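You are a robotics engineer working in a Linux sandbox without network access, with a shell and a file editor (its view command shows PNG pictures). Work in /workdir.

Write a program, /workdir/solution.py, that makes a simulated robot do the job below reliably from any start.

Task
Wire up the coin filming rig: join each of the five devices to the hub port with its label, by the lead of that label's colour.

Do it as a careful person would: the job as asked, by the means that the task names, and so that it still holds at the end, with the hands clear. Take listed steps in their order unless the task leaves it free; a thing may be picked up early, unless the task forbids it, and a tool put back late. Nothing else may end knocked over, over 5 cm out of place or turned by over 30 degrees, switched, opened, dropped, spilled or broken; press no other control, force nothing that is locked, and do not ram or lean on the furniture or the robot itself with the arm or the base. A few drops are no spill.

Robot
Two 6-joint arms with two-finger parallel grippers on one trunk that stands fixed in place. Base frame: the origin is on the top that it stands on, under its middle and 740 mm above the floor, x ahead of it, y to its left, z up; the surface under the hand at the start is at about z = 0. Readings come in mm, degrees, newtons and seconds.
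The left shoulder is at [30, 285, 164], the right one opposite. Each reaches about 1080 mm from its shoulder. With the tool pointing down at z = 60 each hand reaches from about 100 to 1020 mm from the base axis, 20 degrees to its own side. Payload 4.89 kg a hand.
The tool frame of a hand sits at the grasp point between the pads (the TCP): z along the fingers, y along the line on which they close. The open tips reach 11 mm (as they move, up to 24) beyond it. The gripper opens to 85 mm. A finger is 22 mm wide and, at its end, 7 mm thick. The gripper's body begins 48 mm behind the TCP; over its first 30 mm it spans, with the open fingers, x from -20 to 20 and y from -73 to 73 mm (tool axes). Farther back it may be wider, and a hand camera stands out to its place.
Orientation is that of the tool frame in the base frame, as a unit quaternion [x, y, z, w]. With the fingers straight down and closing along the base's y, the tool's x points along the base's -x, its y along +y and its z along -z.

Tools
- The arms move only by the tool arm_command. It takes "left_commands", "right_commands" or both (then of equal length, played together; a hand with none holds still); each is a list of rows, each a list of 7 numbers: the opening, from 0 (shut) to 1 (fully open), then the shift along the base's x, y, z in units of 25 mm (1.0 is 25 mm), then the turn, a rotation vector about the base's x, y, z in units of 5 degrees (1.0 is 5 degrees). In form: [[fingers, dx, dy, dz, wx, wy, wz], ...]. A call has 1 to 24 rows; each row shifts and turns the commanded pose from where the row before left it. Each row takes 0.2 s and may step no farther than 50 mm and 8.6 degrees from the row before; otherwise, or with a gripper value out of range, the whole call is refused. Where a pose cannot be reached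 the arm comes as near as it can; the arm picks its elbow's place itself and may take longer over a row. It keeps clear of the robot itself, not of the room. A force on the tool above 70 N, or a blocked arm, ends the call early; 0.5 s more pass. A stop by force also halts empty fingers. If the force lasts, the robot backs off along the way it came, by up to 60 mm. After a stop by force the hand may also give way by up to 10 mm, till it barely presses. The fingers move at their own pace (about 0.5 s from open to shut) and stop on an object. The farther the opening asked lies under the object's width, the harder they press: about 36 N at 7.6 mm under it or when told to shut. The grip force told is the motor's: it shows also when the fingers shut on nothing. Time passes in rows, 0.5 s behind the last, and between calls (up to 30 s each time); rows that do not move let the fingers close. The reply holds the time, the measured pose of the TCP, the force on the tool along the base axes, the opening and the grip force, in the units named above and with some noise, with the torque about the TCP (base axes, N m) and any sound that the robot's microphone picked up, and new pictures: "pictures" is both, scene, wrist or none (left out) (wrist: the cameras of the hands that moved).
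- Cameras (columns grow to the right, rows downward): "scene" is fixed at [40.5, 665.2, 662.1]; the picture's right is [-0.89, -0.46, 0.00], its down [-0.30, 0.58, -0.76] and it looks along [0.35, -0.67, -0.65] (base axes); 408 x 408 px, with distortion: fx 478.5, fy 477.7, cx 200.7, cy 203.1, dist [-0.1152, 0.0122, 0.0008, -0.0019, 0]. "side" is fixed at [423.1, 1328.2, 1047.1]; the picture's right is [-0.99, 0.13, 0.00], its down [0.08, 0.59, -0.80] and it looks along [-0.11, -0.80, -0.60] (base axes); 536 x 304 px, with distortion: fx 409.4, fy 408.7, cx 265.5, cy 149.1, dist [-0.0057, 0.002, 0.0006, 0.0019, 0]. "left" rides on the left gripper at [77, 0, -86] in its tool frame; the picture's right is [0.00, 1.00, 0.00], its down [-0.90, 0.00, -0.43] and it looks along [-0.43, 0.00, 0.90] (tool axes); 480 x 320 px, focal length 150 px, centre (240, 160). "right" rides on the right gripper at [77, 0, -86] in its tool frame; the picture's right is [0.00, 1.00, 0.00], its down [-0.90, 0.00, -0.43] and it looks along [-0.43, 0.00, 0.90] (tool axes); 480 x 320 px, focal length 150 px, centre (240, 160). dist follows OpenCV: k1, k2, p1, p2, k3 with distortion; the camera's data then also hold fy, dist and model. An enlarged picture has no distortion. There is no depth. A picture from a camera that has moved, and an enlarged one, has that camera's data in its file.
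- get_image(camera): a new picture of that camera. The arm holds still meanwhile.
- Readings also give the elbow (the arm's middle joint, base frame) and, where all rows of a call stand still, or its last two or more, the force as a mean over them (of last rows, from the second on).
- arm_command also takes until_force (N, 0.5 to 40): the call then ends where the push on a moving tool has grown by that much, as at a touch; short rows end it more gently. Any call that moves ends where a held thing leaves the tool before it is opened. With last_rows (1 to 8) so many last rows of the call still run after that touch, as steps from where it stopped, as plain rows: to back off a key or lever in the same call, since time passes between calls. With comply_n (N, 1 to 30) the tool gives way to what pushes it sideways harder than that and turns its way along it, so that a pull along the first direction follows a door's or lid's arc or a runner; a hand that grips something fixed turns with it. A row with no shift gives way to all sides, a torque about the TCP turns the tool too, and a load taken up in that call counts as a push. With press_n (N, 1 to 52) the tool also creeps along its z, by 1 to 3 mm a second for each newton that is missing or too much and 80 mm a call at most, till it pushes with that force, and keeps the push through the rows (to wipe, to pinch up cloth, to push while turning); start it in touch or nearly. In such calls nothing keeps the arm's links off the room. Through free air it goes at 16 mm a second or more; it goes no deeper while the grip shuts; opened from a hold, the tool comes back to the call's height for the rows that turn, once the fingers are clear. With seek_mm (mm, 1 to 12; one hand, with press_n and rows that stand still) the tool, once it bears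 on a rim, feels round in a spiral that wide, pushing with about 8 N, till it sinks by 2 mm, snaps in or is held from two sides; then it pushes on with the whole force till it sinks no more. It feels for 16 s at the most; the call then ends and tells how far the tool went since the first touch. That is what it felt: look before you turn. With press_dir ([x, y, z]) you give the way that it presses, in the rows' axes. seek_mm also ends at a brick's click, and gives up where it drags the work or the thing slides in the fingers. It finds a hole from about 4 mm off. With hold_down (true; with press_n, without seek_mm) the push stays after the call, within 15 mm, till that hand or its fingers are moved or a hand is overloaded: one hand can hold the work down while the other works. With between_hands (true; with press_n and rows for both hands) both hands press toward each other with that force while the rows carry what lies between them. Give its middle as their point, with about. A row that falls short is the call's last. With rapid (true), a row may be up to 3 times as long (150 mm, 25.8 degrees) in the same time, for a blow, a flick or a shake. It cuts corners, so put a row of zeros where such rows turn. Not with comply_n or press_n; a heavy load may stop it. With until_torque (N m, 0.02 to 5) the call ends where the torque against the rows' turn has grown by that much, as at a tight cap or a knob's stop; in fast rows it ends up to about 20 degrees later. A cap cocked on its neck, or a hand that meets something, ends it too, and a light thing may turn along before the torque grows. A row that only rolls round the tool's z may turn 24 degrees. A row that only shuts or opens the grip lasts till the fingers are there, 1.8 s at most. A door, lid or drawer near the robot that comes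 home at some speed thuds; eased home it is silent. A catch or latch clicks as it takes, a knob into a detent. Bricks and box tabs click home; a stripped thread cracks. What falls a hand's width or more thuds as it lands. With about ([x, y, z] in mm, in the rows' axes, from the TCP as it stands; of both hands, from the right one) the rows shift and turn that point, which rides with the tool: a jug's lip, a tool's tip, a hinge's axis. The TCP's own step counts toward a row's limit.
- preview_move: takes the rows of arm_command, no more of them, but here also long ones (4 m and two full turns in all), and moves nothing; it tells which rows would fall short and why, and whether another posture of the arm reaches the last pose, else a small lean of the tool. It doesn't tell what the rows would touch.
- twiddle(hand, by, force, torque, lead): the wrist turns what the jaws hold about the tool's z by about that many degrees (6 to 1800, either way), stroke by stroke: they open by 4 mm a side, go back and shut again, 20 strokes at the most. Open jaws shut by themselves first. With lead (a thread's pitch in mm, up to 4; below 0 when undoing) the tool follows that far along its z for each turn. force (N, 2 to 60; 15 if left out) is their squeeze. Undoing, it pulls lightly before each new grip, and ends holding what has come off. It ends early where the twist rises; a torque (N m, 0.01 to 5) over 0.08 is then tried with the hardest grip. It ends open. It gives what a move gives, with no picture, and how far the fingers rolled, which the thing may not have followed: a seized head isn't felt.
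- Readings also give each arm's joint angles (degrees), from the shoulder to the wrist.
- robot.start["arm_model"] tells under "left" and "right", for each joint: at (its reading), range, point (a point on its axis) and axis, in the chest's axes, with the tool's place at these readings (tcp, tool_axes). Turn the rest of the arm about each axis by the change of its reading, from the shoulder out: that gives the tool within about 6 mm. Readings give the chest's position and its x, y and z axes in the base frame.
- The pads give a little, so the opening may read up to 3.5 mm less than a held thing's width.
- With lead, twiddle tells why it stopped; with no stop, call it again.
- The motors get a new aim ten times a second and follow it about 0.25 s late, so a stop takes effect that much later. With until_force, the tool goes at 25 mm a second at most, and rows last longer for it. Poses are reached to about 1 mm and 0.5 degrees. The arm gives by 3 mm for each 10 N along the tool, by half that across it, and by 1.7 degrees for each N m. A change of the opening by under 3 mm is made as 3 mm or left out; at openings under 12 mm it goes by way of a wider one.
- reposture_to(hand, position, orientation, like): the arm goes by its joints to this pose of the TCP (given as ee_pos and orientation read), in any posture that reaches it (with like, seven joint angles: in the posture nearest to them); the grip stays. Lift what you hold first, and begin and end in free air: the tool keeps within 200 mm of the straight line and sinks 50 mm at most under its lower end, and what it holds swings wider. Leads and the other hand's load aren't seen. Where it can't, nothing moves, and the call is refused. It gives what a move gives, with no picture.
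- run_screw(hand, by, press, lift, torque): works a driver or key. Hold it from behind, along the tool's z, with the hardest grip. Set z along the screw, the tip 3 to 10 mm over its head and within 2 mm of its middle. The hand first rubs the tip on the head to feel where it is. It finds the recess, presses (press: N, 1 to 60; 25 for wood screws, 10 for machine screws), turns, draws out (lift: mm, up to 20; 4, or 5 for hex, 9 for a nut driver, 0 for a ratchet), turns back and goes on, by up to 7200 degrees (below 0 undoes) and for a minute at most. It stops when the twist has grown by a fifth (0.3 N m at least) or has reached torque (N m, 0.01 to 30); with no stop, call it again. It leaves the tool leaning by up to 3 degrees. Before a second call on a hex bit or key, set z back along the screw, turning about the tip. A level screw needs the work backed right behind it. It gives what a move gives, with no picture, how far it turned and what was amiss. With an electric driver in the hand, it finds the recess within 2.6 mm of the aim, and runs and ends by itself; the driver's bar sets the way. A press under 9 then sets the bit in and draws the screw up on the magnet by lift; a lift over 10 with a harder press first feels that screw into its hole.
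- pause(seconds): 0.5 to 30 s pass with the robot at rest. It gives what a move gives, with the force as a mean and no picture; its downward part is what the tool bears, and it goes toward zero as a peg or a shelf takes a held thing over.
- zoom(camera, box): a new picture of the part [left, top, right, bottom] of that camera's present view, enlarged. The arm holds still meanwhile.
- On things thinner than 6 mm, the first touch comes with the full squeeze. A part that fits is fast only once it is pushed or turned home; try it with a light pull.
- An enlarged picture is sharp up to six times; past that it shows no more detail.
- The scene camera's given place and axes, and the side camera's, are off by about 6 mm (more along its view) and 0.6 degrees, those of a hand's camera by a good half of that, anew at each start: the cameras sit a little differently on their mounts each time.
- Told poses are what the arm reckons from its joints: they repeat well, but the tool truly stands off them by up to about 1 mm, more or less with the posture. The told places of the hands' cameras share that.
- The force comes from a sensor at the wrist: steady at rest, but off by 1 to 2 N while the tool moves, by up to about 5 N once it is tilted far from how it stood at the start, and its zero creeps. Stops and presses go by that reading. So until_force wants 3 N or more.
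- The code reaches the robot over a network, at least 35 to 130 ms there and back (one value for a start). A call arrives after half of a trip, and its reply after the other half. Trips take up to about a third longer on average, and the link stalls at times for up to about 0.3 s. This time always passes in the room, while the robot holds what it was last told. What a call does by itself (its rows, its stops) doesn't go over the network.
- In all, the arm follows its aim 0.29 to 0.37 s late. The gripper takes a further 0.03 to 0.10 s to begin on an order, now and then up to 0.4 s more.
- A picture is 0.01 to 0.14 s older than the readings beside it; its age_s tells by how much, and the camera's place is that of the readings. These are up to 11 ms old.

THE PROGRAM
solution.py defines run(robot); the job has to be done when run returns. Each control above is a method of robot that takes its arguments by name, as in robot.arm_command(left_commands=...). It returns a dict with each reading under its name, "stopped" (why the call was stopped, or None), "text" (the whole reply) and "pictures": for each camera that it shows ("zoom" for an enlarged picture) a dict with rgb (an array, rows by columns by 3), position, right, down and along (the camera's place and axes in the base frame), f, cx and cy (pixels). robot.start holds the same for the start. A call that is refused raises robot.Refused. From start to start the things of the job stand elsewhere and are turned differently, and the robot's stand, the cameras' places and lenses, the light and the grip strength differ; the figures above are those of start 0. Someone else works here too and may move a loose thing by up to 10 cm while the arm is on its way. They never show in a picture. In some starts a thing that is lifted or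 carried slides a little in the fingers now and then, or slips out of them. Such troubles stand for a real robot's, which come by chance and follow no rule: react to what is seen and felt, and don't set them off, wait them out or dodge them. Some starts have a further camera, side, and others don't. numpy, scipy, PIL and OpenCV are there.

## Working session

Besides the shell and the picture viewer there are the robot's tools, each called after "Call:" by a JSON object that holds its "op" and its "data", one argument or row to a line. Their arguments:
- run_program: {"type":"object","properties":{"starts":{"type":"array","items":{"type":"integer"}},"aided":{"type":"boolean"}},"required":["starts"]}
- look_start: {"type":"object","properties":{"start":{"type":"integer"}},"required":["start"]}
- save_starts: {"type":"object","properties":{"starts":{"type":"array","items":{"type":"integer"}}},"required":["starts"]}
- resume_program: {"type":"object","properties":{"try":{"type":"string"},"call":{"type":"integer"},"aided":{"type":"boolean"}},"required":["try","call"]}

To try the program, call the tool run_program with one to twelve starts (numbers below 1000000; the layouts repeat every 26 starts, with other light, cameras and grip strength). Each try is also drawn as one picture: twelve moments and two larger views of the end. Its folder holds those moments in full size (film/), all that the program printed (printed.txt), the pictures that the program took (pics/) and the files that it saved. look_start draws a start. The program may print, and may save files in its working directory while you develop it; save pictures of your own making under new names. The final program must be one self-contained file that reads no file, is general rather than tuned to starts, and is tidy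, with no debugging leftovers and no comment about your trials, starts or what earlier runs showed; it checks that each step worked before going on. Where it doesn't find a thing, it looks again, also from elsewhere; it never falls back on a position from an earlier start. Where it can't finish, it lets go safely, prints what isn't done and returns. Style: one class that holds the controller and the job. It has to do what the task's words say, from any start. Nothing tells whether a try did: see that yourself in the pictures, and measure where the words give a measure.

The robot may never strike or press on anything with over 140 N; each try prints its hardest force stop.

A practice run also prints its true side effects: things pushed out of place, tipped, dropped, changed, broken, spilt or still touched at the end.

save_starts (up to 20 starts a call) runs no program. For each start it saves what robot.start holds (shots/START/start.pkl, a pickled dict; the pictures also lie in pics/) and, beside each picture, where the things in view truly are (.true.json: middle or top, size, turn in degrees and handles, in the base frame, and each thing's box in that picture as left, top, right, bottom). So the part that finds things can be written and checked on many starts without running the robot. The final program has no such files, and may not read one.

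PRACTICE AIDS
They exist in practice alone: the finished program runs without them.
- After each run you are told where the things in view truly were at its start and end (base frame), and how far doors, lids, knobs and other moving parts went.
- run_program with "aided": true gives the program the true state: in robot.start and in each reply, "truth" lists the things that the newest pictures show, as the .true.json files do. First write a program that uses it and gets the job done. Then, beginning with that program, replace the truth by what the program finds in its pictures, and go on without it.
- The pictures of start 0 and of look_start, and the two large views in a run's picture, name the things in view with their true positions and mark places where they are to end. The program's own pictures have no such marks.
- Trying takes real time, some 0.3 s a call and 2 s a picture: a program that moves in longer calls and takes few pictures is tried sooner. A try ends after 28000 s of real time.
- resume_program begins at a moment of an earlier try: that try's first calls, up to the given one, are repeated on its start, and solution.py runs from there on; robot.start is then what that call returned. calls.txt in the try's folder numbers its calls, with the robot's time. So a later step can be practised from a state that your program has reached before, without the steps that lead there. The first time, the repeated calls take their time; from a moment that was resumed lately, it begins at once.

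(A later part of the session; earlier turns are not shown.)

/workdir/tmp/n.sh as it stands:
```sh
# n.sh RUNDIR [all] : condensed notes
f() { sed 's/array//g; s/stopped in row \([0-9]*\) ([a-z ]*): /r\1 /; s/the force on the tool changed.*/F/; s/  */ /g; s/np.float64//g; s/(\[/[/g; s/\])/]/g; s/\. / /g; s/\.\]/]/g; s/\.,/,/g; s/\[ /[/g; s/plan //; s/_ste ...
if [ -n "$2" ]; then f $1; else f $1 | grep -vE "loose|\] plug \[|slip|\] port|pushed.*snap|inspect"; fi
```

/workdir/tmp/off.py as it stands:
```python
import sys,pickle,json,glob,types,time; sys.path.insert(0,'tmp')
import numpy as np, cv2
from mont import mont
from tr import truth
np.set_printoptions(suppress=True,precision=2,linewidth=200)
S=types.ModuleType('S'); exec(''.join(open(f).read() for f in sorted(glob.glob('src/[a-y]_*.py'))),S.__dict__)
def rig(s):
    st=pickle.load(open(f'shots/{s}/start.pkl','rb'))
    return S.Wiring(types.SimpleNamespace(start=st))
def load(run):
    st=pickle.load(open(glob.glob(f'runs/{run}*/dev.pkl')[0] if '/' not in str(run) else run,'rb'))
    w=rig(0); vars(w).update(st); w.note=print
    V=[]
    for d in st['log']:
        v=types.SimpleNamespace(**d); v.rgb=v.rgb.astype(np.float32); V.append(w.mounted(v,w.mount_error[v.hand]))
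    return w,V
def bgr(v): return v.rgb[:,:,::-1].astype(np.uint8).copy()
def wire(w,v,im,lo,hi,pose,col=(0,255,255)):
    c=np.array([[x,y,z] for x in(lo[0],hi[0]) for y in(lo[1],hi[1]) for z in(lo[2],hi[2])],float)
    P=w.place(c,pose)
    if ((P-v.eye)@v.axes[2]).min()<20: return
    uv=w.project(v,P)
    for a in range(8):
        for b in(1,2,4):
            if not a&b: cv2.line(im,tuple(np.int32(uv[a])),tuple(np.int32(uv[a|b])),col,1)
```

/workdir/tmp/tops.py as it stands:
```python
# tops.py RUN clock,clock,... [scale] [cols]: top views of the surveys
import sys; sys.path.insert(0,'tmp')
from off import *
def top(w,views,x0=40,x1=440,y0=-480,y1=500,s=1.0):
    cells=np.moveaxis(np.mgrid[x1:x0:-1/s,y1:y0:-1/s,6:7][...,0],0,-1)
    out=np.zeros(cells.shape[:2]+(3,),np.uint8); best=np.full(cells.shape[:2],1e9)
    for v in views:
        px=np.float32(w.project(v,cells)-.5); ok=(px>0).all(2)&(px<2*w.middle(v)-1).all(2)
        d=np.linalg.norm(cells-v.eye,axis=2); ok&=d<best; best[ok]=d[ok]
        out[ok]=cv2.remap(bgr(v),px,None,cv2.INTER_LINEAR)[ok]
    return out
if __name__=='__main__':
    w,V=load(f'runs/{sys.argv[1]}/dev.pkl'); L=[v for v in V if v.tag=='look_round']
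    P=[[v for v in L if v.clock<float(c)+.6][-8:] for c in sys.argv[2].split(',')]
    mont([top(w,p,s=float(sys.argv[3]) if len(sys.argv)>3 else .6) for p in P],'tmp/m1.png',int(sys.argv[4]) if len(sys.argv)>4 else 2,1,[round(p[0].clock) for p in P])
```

Call:
{"op": "run_program", "data": {
  "starts": [1,2,3,7,8,9,10,12,13,14,15,18]
}}

```text
start 1: the program ran to its end; ended at 1138 s after 1046 calls; force stops 0; side effects: none; picture: runs/028_start1/film.png
truly, at the start (base frame, mm): yellow lead middle [313.0, 328.0, 10.0]; yellow plug middle [246.0, 415.0, 6.0], turned 28.0 degrees; yellow plug middle [287.0, 437.0, 6.0], turned 28.0 degrees; red lead middle [213.0, 174.0, 6.0]; red plug middle [175.0, 297.0, 6.0], turned 2.0 degrees; red plug middle [223.0, 305.0, 6.0], turned 7.0 degrees; blue lead middle [200.0, 174.0, 3.0]; blue plug middle [115.0, 79.0, 6.0], turned 150.0 degrees; blue plug middle [154.0, 55.0, 6.0], turned 151.0 degrees; white lead middle [266.0, 51.0, 4.0]; white plug middle [242.0, -71.0, 7.0], turned 177.0 degrees; white plug middle [282.0, -77.0, 6.0], turned 176.0 degrees; green lead middle [222.0, -89.0, 3.0]; green plug middle [138.0, -188.0, 6.0], turned 151.0 degrees; green plug middle [178.0, -212.0, 6.0], turned 150.0 degrees; preview monitor middle [398.0, -134.0, 91.0], turned -90.0 degrees
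truly, at the end (base frame, mm): yellow lead middle [290.0, 353.0, 19.0]; yellow plug middle [349.0, 436.0, 26.0], turned -82.0 degrees; yellow plug middle [266.0, 254.0, 8.0], turned 112.0 degrees; red lead middle [264.0, 161.0, 12.0]; red plug middle [348.0, 318.0, 25.0], turned -81.0 degrees; red plug middle [355.0, 98.0, 26.0], turned -90.0 degrees; blue lead middle [235.0, 129.0, 17.0]; blue plug middle [352.0, 60.0, 26.0], turned -90.0 degrees; blue plug middle [352.0, 219.0, 26.0], turned -90.0 degrees; white lead middle [264.0, -19.0, 12.0]; white plug middle [352.0, -134.0, 26.0], turned -90.0 degrees; white plug middle [352.0, 22.0, 26.0], turned -90.0 degrees; green lead middle [251.0, -150.0, 13.0]; green plug middle [353.0, -278.0, 26.0], turned -88.0 degrees; green plug middle [354.0, -16.0, 26.0], turned -90.0 degrees; video camera middle [415.0, -276.0, 110.0], turned -88.0 degrees
596 yellow plug is not as it w; 622 thing lies beside the red ; 643 right arm has no clear way; 672 right arm has no clear way; 701 left arm was stopped on it; 726 left arm has no clear way; 774 yellow plug is not as it w; 788 yellow plug is not as it w; 802 yellow plug is not as it w; 823 left arm was stopped on it; 849 left arm was stopped on it; 869 yellow lead is not as it w; 888 yellow lead is not as it w; 940 left arm was stopped on it; 966 left arm was stopped on it; 992 left arm was stopped on it; 1064 yellow plug is not as it w; 1138 ('filled', 9); Not done: the yellow lead is not plugged into the hub.
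real 2207

start 2: the program ran to its end; ended at 766 s after 627 calls; force stops 0; side effects: none; picture: runs/028_start2/film.png
truly, at the start (base frame, mm): yellow lead middle [163.0, 199.0, 3.0]; yellow plug middle [105.0, 312.0, 6.0], turned 17.0 degrees; yellow plug middle [149.0, 326.0, 6.0], turned 17.0 degrees; red lead middle [370.0, 79.0, 3.0]; red plug middle [317.0, 211.0, 6.0], turned 10.0 degrees; red plug middle [370.0, 195.0, 6.0], turned 24.0 degrees; blue lead middle [106.0, 107.0, 3.0]; blue plug middle [140.0, -16.0, 6.0], turned -154.0 degrees; blue plug middle [181.0, 4.0, 6.0], turned -154.0 degrees; white lead middle [361.0, -43.0, 4.0]; white plug middle [305.0, -163.0, 6.0], turned 168.0 degrees; white plug middle [359.0, -168.0, 6.0], turned 161.0 degrees; green lead middle [230.0, -275.0, 3.0]; green plug middle [176.0, -393.0, 6.0], turned 166.0 degrees; green plug middle [221.0, -405.0, 6.0], turned 166.0 degrees; video camera middle [465.0, -320.0, 110.0], turned -90.0 degrees
truly, at the end (base frame, mm): yellow lead middle [301.0, 227.0, 13.0]; yellow plug middle [403.0, 370.0, 26.0], turned -90.0 degrees; yellow plug middle [403.0, 86.0, 26.0], turned -90.0 degrees; red lead middle [298.0, 133.0, 11.0]; red plug middle [405.0, 270.0, 26.0], turned -89.0 degrees; red plug middle [405.0, 48.0, 26.0], turned -90.0 degrees; blue lead middle [282.0, 90.0, 12.0]; blue plug middle [402.0, 10.0, 26.0], turned -91.0 degrees; blue plug middle [402.0, 170.0, 26.0], turned -90.0 degrees; white lead middle [299.0, -56.0, 11.0]; white plug middle [400.0, -178.0, 26.0], turned -93.0 degrees; white plug middle [402.0, -28.0, 26.0], turned -91.0 degrees; green lead middle [295.0, -193.0, 12.0]; green plug middle [404.0,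 -320.0, 26.0], turned -90.0 degrees; green plug middle [404.0, -66.0, 26.0], turned -90.0 degrees; video camera middle [466.0, -320.0, 110.0], turned -90.0 degrees
127 white plug is not as it wa; 159 white lead is not as it wa; 191 white plug is not as it wa; 304 white lead is not as it wa; 321 white lead is not as it wa; 368 white plug is not as it wa; 766 ('filled', 10); real 1609

start 3: the program ran to its end; ended at 597 s after 437 calls; force stops 0; side effects: none; picture: runs/028_start3/film.png
truly, at the start (base frame, mm): yellow lead middle [244.0, 229.0, 3.0]; yellow plug middle [220.0, 354.0, 6.0], turned 0.0 degrees; yellow plug middle [266.0, 355.0, 6.0], turned 0.0 degrees; red lead middle [304.0, 3.0, 3.0]; red plug middle [314.0, 137.0, 6.0], turned -15.0 degrees; red plug middle [356.0, 117.0, 6.0], turned -12.0 degrees; blue lead middle [144.0, -7.0, 3.0]; blue plug middle [176.0, -131.0, 6.0], turned -155.0 degrees; blue plug middle [217.0, -112.0, 6.0], turned -155.0 degrees; white lead middle [331.0, -62.0, 5.0]; white plug middle [308.0, -185.0, 6.0], turned -175.0 degrees; white plug middle [356.0, -190.0, 6.0], turned -179.0 degrees; green lead middle [214.0, -317.0, 3.0]; green plug middle [174.0, -441.0, 6.0], turned 172.0 degrees; green plug middle [219.0, -447.0, 6.0], turned 172.0 degrees; video microscope middle [465.0, 120.0, 105.0], turned -90.0 degrees
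truly, at the end (base frame, mm): yellow lead middle [304.0, 184.0, 14.0]; yellow plug middle [403.0, 331.0, 26.0], turned -88.0 degrees; yellow plug middle [403.0, 36.0, 26.0], turned -91.0 degrees; red lead middle [279.0, 108.0, 10.0]; red plug middle [381.0, 218.0, 26.0], turned -90.0 degrees; red plug middle [405.0, -2.0, 26.0], turned -90.0 degrees; blue lead middle [313.0, 51.0, 25.0]; blue plug middle [403.0, -40.0, 26.0], turned -90.0 degrees; blue plug middle [403.0, 120.0, 26.0], turned -90.0 degrees; white lead middle [283.0, -153.0, 11.0]; white plug middle [402.0, -230.0, 26.0], turned -90.0 degrees; white plug middle [402.0, -78.0, 26.0], turned -90.0 degrees; green lead middle [293.0, -243.0, 13.0]; green plug middle [401.0, -377.0, 26.0], turned -96.0 degrees; green plug middle [404.0, -116.0, 26.0], turned -90.0 degrees; microphone middle [442.0, 218.0, 96.0], turned -90.0 degrees
381 left arm was stopped on it; 597 ('filled', 10); real 1269

start 7: the program ran to its end; ended at 593 s after 397 calls; force stops 0; side effects: none; picture: runs/028_start7/film.png
truly, at the start (base frame, mm): yellow lead middle [232.0, 229.0, 3.0]; yellow plug middle [181.0, 346.0, 6.0], turned 13.0 degrees; yellow plug middle [226.0, 357.0, 6.0], turned 13.0 degrees; red lead middle [365.0, 57.0, 3.0]; red plug middle [322.0, 172.0, 6.0], turned 23.0 degrees; red plug middle [364.0, 190.0, 6.0], turned 23.0 degrees; blue lead middle [251.0, 4.0, 3.0]; blue plug middle [226.0, -121.0, 6.0], turned 179.0 degrees; blue plug middle [272.0, -122.0, 6.0], turned 179.0 degrees; white lead middle [353.0, -242.0, 3.0]; white plug middle [327.0, -367.0, 6.0], turned 179.0 degrees; white plug middle [373.0, -368.0, 6.0], turned 179.0 degrees; green lead middle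 [255.0, -375.0, 3.0]; green plug middle [259.0, -505.0, 6.0], turned -168.0 degrees; green plug middle [304.0, -495.0, 6.0], turned -168.0 degrees; video camera middle [459.0, -373.0, 110.0], turned -91.0 degrees
truly, at the end (base frame, mm): yellow lead middle [299.0, 177.0, 12.0]; yellow plug middle [399.0, 321.0, 26.0], turned -85.0 degrees; yellow plug middle [403.0, 37.0, 26.0], turned -91.0 degrees; red lead middle [337.0, 126.0, 26.0]; red plug middle [405.0, 220.0, 27.0], turned -90.0 degrees; red plug middle [405.0, -1.0, 26.0], turned -90.0 degrees; blue lead middle [283.0, 35.0, 10.0]; blue plug middle [402.0, -39.0, 26.0], turned -90.0 degrees; blue plug middle [402.0, 120.0, 26.0], turned -90.0 degrees; white lead middle [306.0, -144.0, 16.0]; white plug middle [402.0, -230.0, 26.0], turned -91.0 degrees; white plug middle [402.0, -78.0, 26.0], turned -88.0 degrees; green lead middle [293.0, -246.0, 12.0]; green plug middle [399.0, -372.0, 26.0], turned -91.0 degrees; green plug middle [405.0, -115.0, 26.0], turned -90.0 degrees; ring light middle [462.0, 327.0, 126.0], turned -85.0 degrees
593 ('filled', 10); real 1237

start 8: the program ran to its end; ended at 624 s after 432 calls; force stops 0; side effects: none; picture: runs/028_start8/film.png
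truly, at the start (base frame, mm): yellow lead middle [320.0, 205.0, 6.0]; yellow plug middle [235.0, 297.0, 6.0], turned 34.0 degrees; yellow plug middle [273.0, 323.0, 6.0], turned 34.0 degrees; red lead middle [252.0, 63.0, 4.0]; red plug middle [286.0, 188.0, 6.0], turned -25.0 degrees; red plug middle [328.0, 169.0, 6.0], turned -25.0 degrees; blue lead middle [221.0, -92.0, 3.0]; blue plug middle [218.0, -219.0, 6.0], turned -171.0 degrees; blue plug middle [263.0, -212.0, 6.0], turned -171.0 degrees; white lead middle [365.0, -197.0, 3.0]; white plug middle [315.0, -312.0, 6.0], turned 163.0 degrees; white plug middle [359.0, -326.0, 6.0], turned 163.0 degrees; green lead middle [175.0, -271.0, 3.0]; green plug middle [224.0, -391.0, 6.0], turned -147.0 degrees; green plug middle [263.0, -366.0, 6.0], turned -147.0 degrees; video microscope middle [465.0, 70.0, 105.0], turned -90.0 degrees
truly, at the end (base frame, mm): yellow lead middle [297.0, 116.0, 12.0]; yellow plug middle [395.0, 270.0, 26.0], turned -84.0 degrees; yellow plug middle [403.0, -14.0, 26.0], turned -90.0 degrees; red lead middle [293.0, 68.0, 12.0]; red plug middle [405.0, 170.0, 26.0], turned -90.0 degrees; red plug middle [405.0, -52.0, 26.0], turned -91.0 degrees; blue lead middle [300.0, -39.0, 14.0]; blue plug middle [402.0, -90.0, 26.0], turned -90.0 degrees; blue plug middle [402.0, 70.0, 26.0], turned -90.0 degrees; white lead middle [328.0, -139.0, 14.0]; white plug middle [396.0, -287.0, 26.0], turned -89.0 degrees; white plug middle [402.0, -128.0, 26.0], turned -90.0 degrees; green lead middle [297.0, -294.0, 12.0]; green plug middle [402.0, -427.0, 26.0], turned -86.0 degrees; green plug middle [405.0, -166.0, 26.0], turned -90.0 degrees; ring light middle [458.0, 276.0, 126.0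], turned -84.0 degrees
505 left arm was stopped on it; 624 ('filled', 10); real 1379

start 9: the program ran to its end; ended at 941 s after 788 calls; force stops 0; side effects: none; picture: runs/028_start9/film.png
truly, at the start (base frame, mm): yellow lead middle [314.0, 314.0, 3.0]; yellow plug middle [236.0, 416.0, 6.0], turned 27.0 degrees; yellow plug middle [277.0, 437.0, 6.0], turned 27.0 degrees; red lead middle [355.0, 228.0, 4.0]; red plug middle [337.0, 357.0, 6.0], turned -2.0 degrees; red plug middle [383.0, 355.0, 6.0], turned -2.0 degrees; blue lead middle [269.0, 68.0, 3.0]; blue plug middle [218.0, -49.0, 6.0], turned 167.0 degrees; blue plug middle [263.0, -60.0, 6.0], turned 167.0 degrees; white lead middle [303.0, -79.0, 3.0]; white plug middle [276.0, -206.0, 6.0], turned -176.0 degrees; white plug middle [322.0, -203.0, 6.0], turned -176.0 degrees; green lead middle [173.0, -157.0, 3.0]; green plug middle [93.0, -260.0, 6.0], turned 152.0 degrees; green plug middle [134.0, -281.0, 6.0], turned 152.0 degrees; microphone middle [465.0, 320.0, 96.0], turned -90.0 degrees
truly, at the end (base frame, mm): yellow lead middle [385.0, 229.0, 27.0]; yellow plug middle [402.0, 418.0, 26.0], turned -84.0 degrees; yellow plug middle [400.0, 135.0, 25.0], turned 62.0 degrees; red lead middle [317.0, 192.0, 36.0]; red plug middle [402.0, 99.0, 26.0], turned 83.0 degrees; red plug middle [405.0, 320.0, 26.0], turned -90.0 degrees; blue lead middle [331.0, 122.0, 21.0]; blue plug middle [402.0, 60.0, 26.0], turned -90.0 degrees; blue plug middle [402.0, 220.0, 26.0], turned -89.0 degrees; white lead middle [318.0, 13.0, 14.0]; white plug middle [400.0, -125.0, 26.0], turned -105.0 degrees; white plug middle [402.0, 22.0, 26.0], turned -90.0 degrees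; green lead middle [296.0, -147.0, 12.0]; green plug middle [404.0, -277.0, 26.0], turned -90.0 degrees; green plug middle [404.0, -16.0, 26.0], turned -90.0 degrees; video camera middle [466.0, -276.0, 110.0], turned -90.0 degrees
228 left arm was stopped on it; 263 thing lies beside the red ; 322 thing lies beside the red ; 379 thing lies beside the red ; 484 thing lies beside the red ; 553 left arm was stopped on it; 579 thing lies beside the red ; 760 red lead is not as it was ; 941 ('filled', 10); real 2176

start 10: the program ran to its end; ended at 648 s after 492 calls; force stops 0; side effects: none; picture: runs/028_start10/film.png
truly, at the start (base frame, mm): yellow lead middle [286.0, 322.0, 3.0]; yellow plug middle [299.0, 406.0, 6.0], turned 31.0 degrees; yellow plug middle [339.0, 430.0, 6.0], turned 31.0 degrees; red lead middle [368.0, 203.0, 4.0]; red plug middle [292.0, 293.0, 6.0], turned 29.0 degrees; red plug middle [332.0, 315.0, 6.0], turned 29.0 degrees; blue lead middle [269.0, 98.0, 3.0]; blue plug middle [188.0, 0.0, 6.0], turned 151.0 degrees; blue plug middle [228.0, -23.0, 6.0], turned 151.0 degrees; white lead middle [358.0, -113.0, 3.0]; white plug middle [331.0, -238.0, 6.0], turned 178.0 degrees; white plug middle [377.0, -240.0, 6.0], turned 178.0 degrees; green lead middle [85.0, -198.0, 3.0]; green plug middle [136.0, -318.0, 6.0], turned -146.0 degrees; green plug middle [174.0, -292.0, 6.0], turned -146.0 degrees; preview monitor middle [465.0, -130.0, 91.0], turned -90.0 degrees
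truly, at the end (base frame, mm): yellow lead middle [310.0, 290.0, 15.0]; yellow plug middle [403.0, 429.0, 26.0], turned -89.0 degrees; yellow plug middle [403.0, 136.0, 26.0], turned -90.0 degrees; red lead middle [300.0, 196.0, 11.0]; red plug middle [405.0, 320.0, 26.0], turned -89.0 degrees; red plug middle [405.0, 98.0, 26.0], turned -91.0 degrees; blue lead middle [282.0, 142.0, 12.0]; blue plug middle [402.0, 60.0, 26.0], turned -90.0 degrees; blue plug middle [402.0, 220.0, 26.0], turned -90.0 degrees; white lead middle [305.0, -37.0, 15.0]; white plug middle [402.0, -130.0, 25.0], turned -91.0 degrees; white plug middle [402.0, 22.0, 26.0], turned -90.0 degrees; green lead middle [295.0, -143.0, 12.0]; green plug middle [404.0, -270.0, 26.0], turned -90.0 degrees; green plug middle [405.0, -16.0, 26.0], turned -90.0 degrees; video camera middle [466.0, -270.0, 110.0], turned -90.0 degrees
131 white plug is not as it wa; 341 white lead is not as it wa; 465 right arm has no clear way; 475 right arm has no clear way; 648 ('filled', 10); real 1309

start 12: the program ran to its end; ended at 522 s after 351 calls; force stops 0; side effects: none; picture: runs/028_start12/film.png
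truly, at the start (base frame, mm): yellow lead middle [104.0, 75.0, 4.0]; yellow plug middle [108.0, 203.0, 6.0], turned -12.0 degrees; yellow plug middle [161.0, 190.0, 6.0], turned -8.0 degrees; red lead middle [378.0, 108.0, 3.0]; red plug middle [319.0, 213.0, 6.0], turned 36.0 degrees; red plug middle [357.0, 240.0, 6.0], turned 36.0 degrees; blue lead middle [132.0, 60.0, 4.0]; blue plug middle [150.0, -76.0, 6.0], turned -159.0 degrees; blue plug middle [194.0, -42.0, 6.0], turned -172.0 degrees; white lead middle [360.0, -184.0, 3.0]; white plug middle [298.0, -295.0, 6.0], turned 159.0 degrees; white plug middle [341.0, -311.0, 6.0], turned 160.0 degrees; green lead middle [331.0, -377.0, 3.0]; video microscope middle [465.0, 120.0, 105.0], turned -90.0 degrees; microphone middle [465.0, 220.0, 96.0], turned -90.0 degrees; video camera middle [459.0, -369.0, 110.0], turned -90.0 degrees
truly, at the end (base frame, mm): yellow lead middle [301.0, 178.0, 15.0]; yellow plug middle [403.0, 320.0, 26.0], turned -90.0 degrees; yellow plug middle [403.0, 36.0, 26.0], turned -90.0 degrees; red lead middle [293.0, 120.0, 11.0]; red plug middle [405.0, 220.0, 26.0], turned -90.0 degrees; red plug middle [405.0, -2.0, 26.0], turned -90.0 degrees; blue lead middle [282.0, 41.0, 11.0]; blue plug middle [403.0, -40.0, 26.0], turned -90.0 degrees; blue plug middle [402.0, 120.0, 26.0], turned -90.0 degrees; white lead middle [274.0, -149.0, 10.0]; white plug middle [386.0, -234.0, 26.0], turned -90.0 degrees; white plug middle [403.0, -78.0, 26.0], turned -90.0 degrees; green lead middle [295.0, -242.0, 13.0]; green plug middle [405.0, -369.0, 26.0], turned -90.0 degrees; green plug middle [404.0, -116.0, 26.0], turned -90.0 degrees; preview monitor middle [449.0, -234.0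, 91.0], turned -90.0 degrees
522 ('filled', 10); real 1106

start 13: the program ran to its end; ended at 618 s after 448 calls; force stops 0; side effects: none; picture: runs/028_start13/film.png
truly, at the start (base frame, mm): yellow lead middle [125.0, 177.0, 3.0]; yellow plug middle [113.0, 305.0, 6.0], turned -5.0 degrees; yellow plug middle [159.0, 300.0, 6.0], turned -5.0 degrees; red lead middle [343.0, 138.0, 3.0]; red plug middle [291.0, 258.0, 6.0], turned 13.0 degrees; red plug middle [336.0, 268.0, 6.0], turned 13.0 degrees; blue lead middle [214.0, -25.0, 3.0]; blue plug middle [198.0, -152.0, 6.0], turned -177.0 degrees; blue plug middle [244.0, -149.0, 6.0], turned -177.0 degrees; white lead middle [342.0, -47.0, 3.0]; white plug middle [312.0, -164.0, 6.0], turned 163.0 degrees; white plug middle [356.0, -177.0, 6.0], turned 163.0 degrees; green lead middle [287.0, -258.0, 3.0]; green plug middle [263.0, -374.0, 6.0], turned 160.0 degrees; green plug middle [306.0, -389.0, 6.0], turned 160.0 degrees; video microscope middle [465.0, 120.0, 105.0], turned -90.0 degrees
truly, at the end (base frame, mm): yellow lead middle [292.0, 163.0, 13.0]; yellow plug middle [381.0, 322.0, 25.0], turned -82.0 degrees; yellow plug middle [403.0, 36.0, 26.0], turned -90.0 degrees; red lead middle [359.0, 81.0, 17.0]; red plug middle [405.0, 220.0, 26.0], turned -90.0 degrees; red plug middle [405.0, -2.0, 26.0], turned -90.0 degrees; blue lead middle [318.0, 64.0, 17.0]; blue plug middle [402.0, -40.0, 26.0], turned -90.0 degrees; blue plug middle [402.0, 120.0, 26.0], turned -90.0 degrees; white lead middle [298.0, -145.0, 10.0]; white plug middle [402.0, -78.0, 26.0], turned -90.0 degrees; white plug middle [400.0, -236.0, 26.0], turned -92.0 degrees; green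 lead middle [304.0, -246.0, 12.0]; green plug middle [404.0, -374.0, 26.0], turned -92.0 degrees; green plug middle [404.0, -116.0, 26.0], turned -89.0 degrees; ring light middle [444.0, 331.0, 126.0], turned -82.0 degrees
379 thing lies beside the blue; 618 ('filled', 10); real 1355

start 14: the program ran to its end; ended at 1473 s after 1493 calls; force stops 0; side effects: none; picture: runs/028_start14/film.png
truly, at the start (base frame, mm): yellow lead middle [111.0, 103.0, 3.0]; yellow plug middle [116.0, 230.0, 6.0], turned -13.0 degrees; yellow plug middle [160.0, 220.0, 6.0], turned -13.0 degrees; red lead middle [323.0, -14.0, 3.0]; red plug middle [290.0, 116.0, 6.0], turned 1.0 degrees; red plug middle [340.0, 111.0, 6.0], turned 8.0 degrees; blue lead middle [274.0, 16.0, 5.0]; blue plug middle [179.0, -74.0, 6.0], turned 145.0 degrees; blue plug middle [220.0, -96.0, 6.0], turned 141.0 degrees; white lead middle [322.0, -57.0, 5.0]; white plug middle [292.0, -183.0, 6.0], turned 180.0 degrees; white plug middle [340.0, -182.0, 7.0], turned 176.0 degrees; green lead middle [300.0, -291.0, 3.0]; green plug middle [245.0, -409.0, 6.0], turned 165.0 degrees; green plug middle [290.0, -420.0, 6.0], turned 165.0 degrees; video microscope middle [465.0, 120.0, 105.0], turned -90.0 degrees
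truly, at the end (base frame, mm): yellow lead middle [307.0, 177.0, 12.0]; yellow plug middle [402.0, 329.0, 26.0], turned -87.0 degrees; yellow plug middle [402.0, 35.0, 26.0], turned -86.0 degrees; red lead middle [307.0, 103.0, 10.0]; red plug middle [405.0, 220.0, 26.0], turned -90.0 degrees; red plug middle [405.0, -2.0, 26.0], turned -90.0 degrees; blue lead middle [318.0, 66.0, 17.0]; blue plug middle [402.0, 120.0, 26.0], turned -89.0 degrees; blue plug middle [402.0, -40.0, 26.0], turned -91.0 degrees; white lead middle [264.0, 75.0, 7.0]; white plug middle [141.0, 59.0, 6.0], turned 114.0 degrees; white plug middle [159.0, 26.0, 6.0], turned 120.0 degrees; green lead middle [296.0, -252.0, 16.0]; green plug middle [405.0, -370.0, 26.0], turned -90.0 degrees; green plug middle [404.0, -116.0, 26.0], turned -89.0 degrees; video camera middle [466.0, -370.0, 110.0], turned -90.0 degrees
50 white plug is not as it wa; 106 red plug is not as it was ; 130 fingers have not closed on; 160 fingers have not closed on; 589 thing lies beside the whit; 752 thing lies beside the whit; 782 thing lies beside the whit; 806 white lead is not as it wa; 827 white lead is not as it wa; 847 white lead is not as it wa; 866 white lead is not as it wa; 886 white lead is not as it wa; 906 white lead is not as it wa; 927 white lead is not as it wa; 956 fingers have not closed on; 981 white lead is not as it wa; 1006 thing lies beside the whit; 1031 white lead is not as it wa; 1053 white lead is not as it wa; 1078 thing lies beside the whit; 1103 white lead is not as it wa; 1124 white lead is not as it wa; 1145 white lead is not as it wa; 1172 thing lies beside the whit; 1197 white lead is not as it wa; 1220 white lead is not as it wa; 1246 thing lies beside the whit; 1290 left arm was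 stopped on it; 1322 white lead is not as it wa; 1360 white lead is not as it wa; 1403 white lead is not as it wa; 1432 white lead is not as it wa; 1465 white lead is not as it wa; 1473 ('filled', 8); Not done: the white lead is not plugged into the monitor.
Not done: the white lead is not plugged into the hub.
real 2682

start 15: the program ran to its end; ended at 542 s after 417 calls; force stops 0; side effects: none; picture: runs/028_start15/film.png
truly, at the start (base frame, mm): yellow lead middle [223.0, 213.0, 4.0]; yellow plug middle [134.0, 304.0, 6.0], turned 34.0 degrees; yellow plug middle [172.0, 330.0, 6.0], turned 34.0 degrees; red lead middle [266.0, 93.0, 3.0]; red plug middle [309.0, 214.0, 6.0], turned -31.0 degrees; red plug middle [349.0, 194.0, 6.0], turned -29.0 degrees; blue lead middle [164.0, 65.0, 3.0]; blue plug middle [150.0, -62.0, 6.0], turned -176.0 degrees; blue plug middle [196.0, -59.0, 6.0], turned -176.0 degrees; white lead middle [278.0, -150.0, 4.0]; white plug middle [269.0, -278.0, 6.0], turned -173.0 degrees; white plug middle [315.0, -271.0, 6.0], turned -173.0 degrees; green lead middle [265.0, -239.0, 3.0]; green plug middle [280.0, -370.0, 6.0], turned -160.0 degrees; green plug middle [323.0, -353.0, 6.0], turned -164.0 degrees; preview monitor middle [460.0, -183.0, 91.0], turned -95.0 degrees
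truly, at the end (base frame, mm): yellow lead middle [334.0, 215.0, 19.0]; yellow plug middle [403.0, 369.0, 26.0], turned -88.0 degrees; yellow plug middle [403.0, 86.0, 26.0], turned -91.0 degrees; red lead middle [346.0, 171.0, 22.0]; red plug middle [405.0, 270.0, 26.0], turned -89.0 degrees; red plug middle [405.0, 49.0, 26.0], turned -91.0 degrees; blue lead middle [283.0, 85.0, 14.0]; blue plug middle [402.0, 10.0, 26.0], turned -90.0 degrees; blue plug middle [402.0, 170.0, 26.0], turned -90.0 degrees; white lead middle [289.0, -123.0, 12.0]; white plug middle [399.0, -182.0, 26.0], turned -89.0 degrees; white plug middle [402.0, -28.0, 26.0], turned -90.0 degrees; green lead middle [311.0, -180.0, 13.0]; green plug middle [403.0, -328.0, 26.0], turned -89.0 degrees; green plug middle [404.0, -66.0, 26.0], turned -90.0 degrees; video camera middle [464.0, -326.0, 110.0], turned -88.0 degrees
382 right arm was stopped on i; 409 right arm was stopped on i; 542 ('filled', 10); real 1297

start 18: the program ran to its end; ended at 538 s after 401 calls; force stops 0; side effects: none; picture: runs/028_start18/film.png
truly, at the start (base frame, mm): yellow lead middle [257.0, 283.0, 4.0]; yellow plug middle [288.0, 406.0, 6.0], turned -24.0 degrees; yellow plug middle [330.0, 387.0, 6.0], turned -24.0 degrees; red lead middle [260.0, 130.0, 4.0]; red plug middle [271.0, 257.0, 6.0], turned -15.0 degrees; red plug middle [316.0, 249.0, 6.0], turned -14.0 degrees; blue lead middle [195.0, 31.0, 3.0]; blue plug middle [165.0, -98.0, 6.0], turned 176.0 degrees; blue plug middle [212.0, -92.0, 6.0], turned 174.0 degrees; white lead middle [297.0, -72.0, 3.0]; white plug middle [327.0, -196.0, 6.0], turned -156.0 degrees; white plug middle [369.0, -177.0, 6.0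], turned -156.0 degrees; green lead middle [196.0, -203.0, 3.0]; green plug middle [134.0, -321.0, 6.0], turned 174.0 degrees; green plug middle [180.0, -325.0, 6.0], turned 174.0 degrees; video camera middle [450.0, -384.0, 110.0], turned -96.0 degrees
truly, at the end (base frame, mm): yellow lead middle [303.0, 180.0, 14.0]; yellow plug middle [402.0, 320.0, 26.0], turned -89.0 degrees; yellow plug middle [402.0, 37.0, 26.0], turned -92.0 degrees; red lead middle [308.0, 102.0, 11.0]; red plug middle [405.0, 220.0, 26.0], turned -89.0 degrees; red plug middle [405.0, -1.0, 26.0], turned -91.0 degrees; blue lead middle [283.0, 37.0, 10.0]; blue plug middle [402.0, -40.0, 26.0], turned -90.0 degrees; blue plug middle [402.0, 120.0, 26.0], turned -89.0 degrees; white lead middle [329.0, -178.0, 16.0]; white plug middle [403.0, -230.0, 26.0], turned -90.0 degrees; white plug middle [401.0, -78.0, 26.0], turned -90.0 degrees; green lead middle [312.0, -234.0, 14.0]; green plug middle [400.0, -381.0, 25.0], turned -96.0 degrees; green plug middle [403.0, -116.0, 26.0], turned -89.0 degrees; ring light middle [466.0, 320.0, 126.0], turned -90.0 degrees
538 ('filled', 10); real 1297
```

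```bash
cd /workdir; sh tmp/n.sh 028_start9 | cut -c1-135; sh tmp/n.sh 028_start9 all | grep -E "pushed" | cut -c1-70 ; sh tmp/n.sh 028_start9 all | tail -11 | cut -c1-70; python3 tmp/tops.py 028_start9 45,200,300,500,700,900
```

```text
[37] {'h': [415 60 -1] 'r': [416 320 1] 'y': [416 420 1] 'b': [416 220 -1] 'w': [415 -130 1] 'g': [404 -278 2]} [416.6 59.8] {left 'rig
[41] plug yellow hub [278 438 117] 2.38 0.0 (12 left [0 0 -25] [270 -286] [278 438 117] [388 136 -1])
[85] plug yellow yellow [281 316 110] 2.4 0.0 (12 left [0 0 -11] [270 -286] [281 316 110] [388 419 1])
[124] plug white hub [325 -201 -85] 1.95 0.0 (20 right [0 0 -15] [270 286] [325 -201 -85] [387 23 -1])
[164] plug white white [287 -175 -79] 1.74 0.0 (20 right [0 0 -15] [270 286] [287 -175 -79] [388 -131 1])
[202] plug blue blue [261 -60 -88] 2.4 0.0 (17 left [0 0 -20] [270 -286] [261 -60 -88] [389 220 -1])
[228] SETBACK the left arm was stopped on its way (r14 F
[253] shift red hub [384 353 90] 2.4 0.01 (5 left [0 0 -20] [270 -286] [375 150 54] [303 203 54])
[263] blocked 12.36
[263] SETBACK something lies beside the red lead
[277] plug yellow hub [396 146 -5] 2.07 0.04 (12 left [0 0 -15] [270 -286] [396 146 -5] [389 136 -0])
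[312] shift red hub [385 354 90] 2.4 0.0 (5 left [0 0 -10] [270 -286] [366 138 40] [307 207 40])
[322] blocked 8.56
[322] SETBACK something lies beside the red lead
[348] pushed [-0.65 0.14 -0.53 -0.59 -3.85 -3.29] [-0.8 -0.6 -0.4]
[351] pushed [-0.62 0.1 -0.67 -0.47 -3.75 -3.64] [-1.8 -0.7 2.0]
[356] pushed [-0.27 -0.04 -0.1 -0.76 -3.94 -1.09] [-0.4 -0.7 -0.5]
[369] shift red hub [385 354 90] 2.4 0.0 (5 left [0 0 -20] [270 -286] [372 150 60] [294 196 60])
[379] blocked 11.56
[379] SETBACK something lies beside the red lead
[392] plug blue hub [224 -57 -98] 2.4 0.04 (17 left [0 0 -15] [270 -286] [224 -57 -98] [389 60 -0])
[432] plug blue blue [265 -66 -101] 2.4 0.0 (17 left [0 0 -20] [270 -286] [265 -66 -101] [388 220 -1])
[474] shift red hub [384 354 90] 2.4 0.0 (5 left [0 0 -20] [270 -286] [368 151 56] [294 201 56])
[484] blocked 5.96
[484] SETBACK something lies beside the red lead
[498] plug yellow hub [398 136 -11] 2.15 0.0 (12 left [0 0 -15] [270 -286] [398 136 -11] [388 136 -0])
[533] shift red hub [385 354 86] 2.4 0.01 None
[533] plug red red [339 350 89] 1.89 0.13 (12 left [0 0 -11] [270 -286] [339 350 89] [383 320 0])
[553] SETBACK the left arm was stopped on its way (r1 F
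[569] shift red hub [384 354 86] 2.4 0.01 (5 left [0 0 -10] [270 -286] [368 138 45] [304 201 45])
[579] blocked 8.88
[579] SETBACK something lies beside the red lead
[592] shift green hub [134 -279 -118] 2.39 0.03 (5 right [0 0 0] [270 286] [229 -99 -92] [233 26 -92])
[630] plug green hub [175 -168 -108] 2.25 0.02 (16 right [0 0 -25] [270 286] [175 -168 -108] [385 -16 -0])
[675] plug green green [134 -138 -105] 2.1 0.02 (16 left [0 0 -15] [380 -340] [134 -138 -105] [372 -279 2])
[724] shift red hub [385 354 86] 2.4 0.01 None
[724] shift red red [342 351 83] 2.4 0.13 (5 left [0 0 0] [270 -286] [330 221 87] [324 97 87])
[754] shift red hub [365 234 28] 1.8 0.55 (5 left [0 0 0] [270 -286] [285 137 75] [266 80 75])
[760] SETBACK the red lead is not as it was seen
[770] shift red hub [365 234 24] 1.92 0.56 (5 left [0 0 0] [270 -286] [289 153 70] [261 100 70])
[796] plug red red [363 322 68] 2.4 0.0 (12 left [0 0 -11] [270 -286] [363 322 68] [383 319 1])
[831] shift red hub [314 223 -8] 1.97 0.08 (5 left [0 0 10] [270 -286] [249 247 -26] [238 202 -38])
[854] plug red hub [303 160 -55] 2.4 0.0 (12 left [0 0 -11] [270 -286] [303 160 -55] [385 98 -0])
[882] pushed [-2.67 -0.58 0.44 0.22 0.39 0.98] [-2.6 0.9 -0.3]
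[885] entered True -0.33 [0.1 -1.2 0.2]
[890] pushed [-2.68 -0.24 0.54 0.1 0.29 0.98] [-3.4 -0.5 -0.4]
[895] pushed [-1.88 -0.19 0.86 -0.15 0.18 3.28] [-1.4 0.3 -0.2]
[920] pushed [-2.99 0.05 0.92 -0.92 -7.17 0.77] [-2.3 0.4 1.0]
[924] pushed [-2.69 0.18 0.72 -1.02 -7.04 0.77] [-2.2 -0.6 0.3]
[928] pushed [-2.62 0.08 1.18 -0.79 -6.83 2.18] [-2.5 0.0 0.2]
[941] filled 10
[79] pushed [1.45 0.31 -0.05 -0.32 -0.14 0.65] snap [-0.9 -0.5 -0.8]
[118] pushed [1.52 0.21 0.15 0.05 -0.15 0.76] snap [-1.1 0.1 -0.7]
[156] pushed [0.94 -0.07 -0.28 0.11 0.08 0.78] snap [-1.9 -0.8 -0.8]
[195] pushed [1.74 0.01 -0.19 0.15 0.03 0.76] snap [-1.9 0.2 -0.5]
[306] pushed [0.3 -0.33 0.64 -0.47 -0.1 0.84] snap [-1.2 -0.9 -0.6]
[348] pushed [-0.65 0.14 -0.53 -0.59 -3.85 -3.29] [-0.8 -0.6 -0.4]
[351] pushed [-0.62 0.1 -0.67 -0.47 -3.75 -3.64] [-1.8 -0.7 2.0]
[356] pushed [-0.27 -0.04 -0.1 -0.76 -3.94 -1.09] [-0.4 -0.7 -0.5]
[425] pushed [1.43 0.62 -0.49 -0.21 0.21 0.68] snap [-0.6 -1.3 -0.9]
[468] pushed [1.43 0.38 -0.72 0.16 -0.21 0.48] snap [0.8 -1.5 -0.4]
[527] pushed [0.27 -0.1 -0.25 -0.26 -0.13 1.03] snap [-0.8 -0.8 -1.7]
[667] pushed [0.31 -0.15 0.03 -0.04 -0.59 0.74] snap [-2.3 -0.1 -0.9]
[714] pushed [12.34 1.15 -0.18 -0.11 0.45 2.16] snap [-0.1 1.2 0.2]
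[825] pushed [1.67 0.11 -0.18 -0.02 0.06 0.65] snap [1.0 0.3 -0.7]
[882] pushed [-2.67 -0.58 0.44 0.22 0.39 0.98] [-2.6 0.9 -0.3]
[890] pushed [-2.68 -0.24 0.54 0.1 0.29 0.98] [-3.4 -0.5 -0.4]
[895] pushed [-1.88 -0.19 0.86 -0.15 0.18 3.28] [-1.4 0.3 -0.2]
[920] pushed [-2.99 0.05 0.92 -0.92 -7.17 0.77] [-2.3 0.4 1.0]
[924] pushed [-2.69 0.18 0.72 -1.02 -7.04 0.77] [-2.2 -0.6 0.3]
[928] pushed [-2.62 0.08 1.18 -0.79 -6.83 2.18] [-2.5 0.0 0.2]
[936] inspect green hub 0.83 1.0 -0.56
[936] inspect white hub 0.83 1.0 0.06
[936] inspect blue hub 0.83 1.0 -0.44
[936] inspect red hub 0.83 1.0 2.3
[936] inspect yellow hub 0.83 1.0 2.6
[936] inspect red red 0.88 1.0 -0.81
[936] inspect yellow yellow 0.92 1.0 0.08
[936] inspect blue blue 0.88 1.0 -0.37
[936] inspect white white 0.84 1.0 0.93
[936] inspect green green 0.91 1.0 -0.08
[941] filled 10
```

View /workdir/tmp/m1.png

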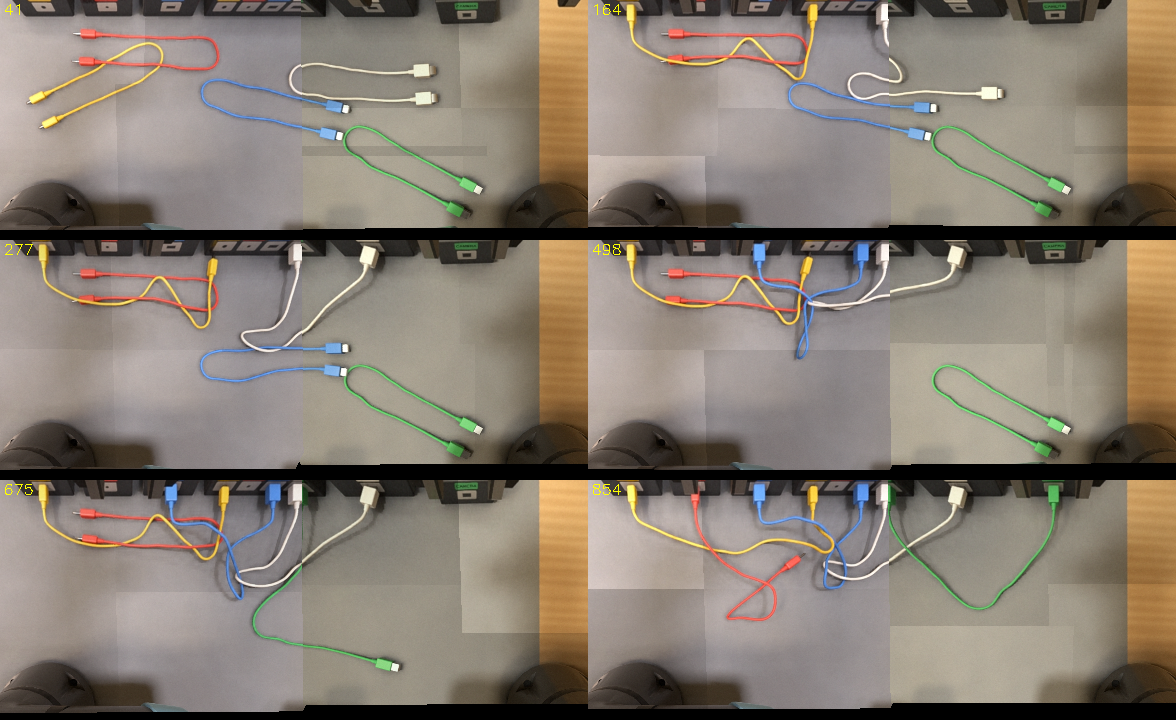

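```bash
cd /workdir && sh tmp/n.sh 028_start14 | cut -c1-125 | grep -v "blocked" | head -48; python3 tmp/tops.py 028_start14 45,125,190,575,800,1400
```

```text
[38] {'h': [415 -40 0] 'y': [408 322 5] 'b': [415 120 0] 'r': [414 220 0] 'g': [415 -370 -1] 'w': [415 -230 1]} [416.21 -40.0
[42] plug white hub [344 -180 -94] 1.96 0.0 (20 right [0 0 -15] [270 286] [344 -180 -94] [389 -78 0])
[50] lost [343.99 -183.63 5.93 -93.9 -0.21 0.46] 0.32
[50] SETBACK the white plug is not as it was seen
[61] plug red hub [341 109 98] 2.36 0.06 (12 left [0 0 -15] [270 -286] [341 109 98] [383 -2 -0])
[98] plug red red [299 -20 87] 1.94 0.09 (12 left [0 0 -15] [270 -286] [299 -20 87] [382 221 -0])
[106] lost [298.25 -18.82 0.98 86.94 5.97 0.38] 0.48
[106] SETBACK the red plug is not as it was seen
[117] shift red red [299 -20 87] 1.93 0.1 (5 right [0 0 0] [270 286] [292 -59 78] [234 -6 100])
[130] opening 0.7
[130] SETBACK the fingers have not closed on the red lead as they should
[145] shift red red [298 -22 88] 1.67 0.09 (5 right [0 0 0] [270 286] [292 -91 100] [333 -115 89])
[160] opening 0.0
[160] SETBACK the fingers have not closed on the red lead as they should
[174] plug red red [292 105 91] 2.33 0.07 (12 left [0 0 -15] [270 -286] [292 105 91] [383 221 -0])
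[212] plug green hub [290 -419 -105] 2.4 0.01 (16 right [0 0 -25] [270 286] [290 -419 -105] [385 -116 -0])
[257] shift green green [250 -366 -72] 2.4 0.01 (5 left [0 0 0] [560 -300] [219 -271 -68] [160 -117 -68])
[295] plug green green [208 -224 -61] 2.4 0.03 (16 left [0 0 -15] [560 -300] [208 -224 -61] [384 -370 -1])
[345] plug yellow hub [160 219 80] 2.24 0.0 (12 left [0 0 -15] [270 -286] [160 219 80] [388 36 0])
[388] shift yellow yellow [117 231 105] 2.29 0.0 (5 left [0 0 0] [270 -286] [154 91 97] [162 31 97])
[416] plug yellow yellow [135 172 105] 2.4 0.0 (12 left [0 0 -11] [270 -286] [135 172 105] [380 320 5])
[460] shift blue blue [210 -56 -115] 2.0 0.35 (5 left [0 0 0] [270 -286] [228 -20 -115] [160 6 -141])
[491] plug blue blue [184 -55 -108] 2.18 0.0 (17 left [0 0 -20] [270 -286] [184 -55 -108] [388 121 -0])
[533] plug blue hub [148 -1 -149] 2.38 0.0 (17 left [0 0 -15] [270 -286] [148 -1 -149] [392 -40 0])
[578] plug white white [209 -73 -106] 1.7 0.09 (20 right [0 0 -15] [270 286] [209 -73 -106] [388 -230 1])
[589] SETBACK something lies beside the white lead
[615] pushed [-1.68 -0.11 -0.77 0.51 0.65 0.77] [4.8 -1.3 -1.2]
[621] pushed [1.23 -0.07 -0.66 0.32 0.93 2.29] [-3.7 -1.2 -1.5]
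[625] pushed [1.03 0.04 -0.17 -0.03 1.1 4.6 ] [-2.7 -0.4 -1.2]
[650] pushed [0.33 -0.26 -1.01 0.78 7.21 0.58] [-2.7 -0.2 -0.9]
[655] pushed [0.39 -0.39 -0.78 0.81 7.1 1.73] [-2.9 -0.2 -0.9]
[659] pushed [0.31 -0.35 -0.53 0.5 7.02 2.79] [-2.8 -1.4 -0.6]
[684] pushed [-1.29 -0.15 -0.45 0.41 -4.92 -0.33] [4.9 -0.3 -0.9]
[689] pushed [1.73 1.14 -0.76 0.56 -4.59 -0.34] [-3.8 2.2 -0.8]
[694] pushed [3.7 6.75 0.05 2.71 -3.55 2.89] [-3.6 -1.0 -1.5]
[707] shift white white [209 -73 -105] 1.75 0.11 (5 left [0 0 0] [270 -286] [242 21 -117] [278 104 -117])
[737] plug white white [154 60 -159] 2.25 0.09 (20 left [0 0 -15] [380 -340] [154 60 -159] [388 -231 0])
[752] SETBACK something lies beside the white lead
[770] plug white hub [166 36 -142] 2.07 0.15 (20 left [0 0 -15] [270 -286] [166 36 -142] [389 -78 -0])
[782] SETBACK something lies beside the white lead
[798] shift white hub [153 59 -159] 2.35 0.07 (5 left [0 0 0] [270 -286] [190 74 -155] [171 118 -173])
[806] SETBACK the white lead is not as it was seen
[819] shift white hub [166 36 -143] 2.13 0.14 (5 left [0 0 0] [270 -286] [197 60 -143] [225 21 -126])
[827] SETBACK the white lead is not as it was seen
[839] shift white hub [166 36 -143] 2.07 0.14 (5 left [0 0 0] [270 -286] [234 87 -143] [289 100 -138])
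[847] SETBACK the white lead is not as it was seen
[859] shift white hub [166 36 -143] 2.12 0.15 (5 left [0 0 0] [270 -286] [222 78 -143] [248 41 -131])
[866] SETBACK the white lead is not as it was seen
```

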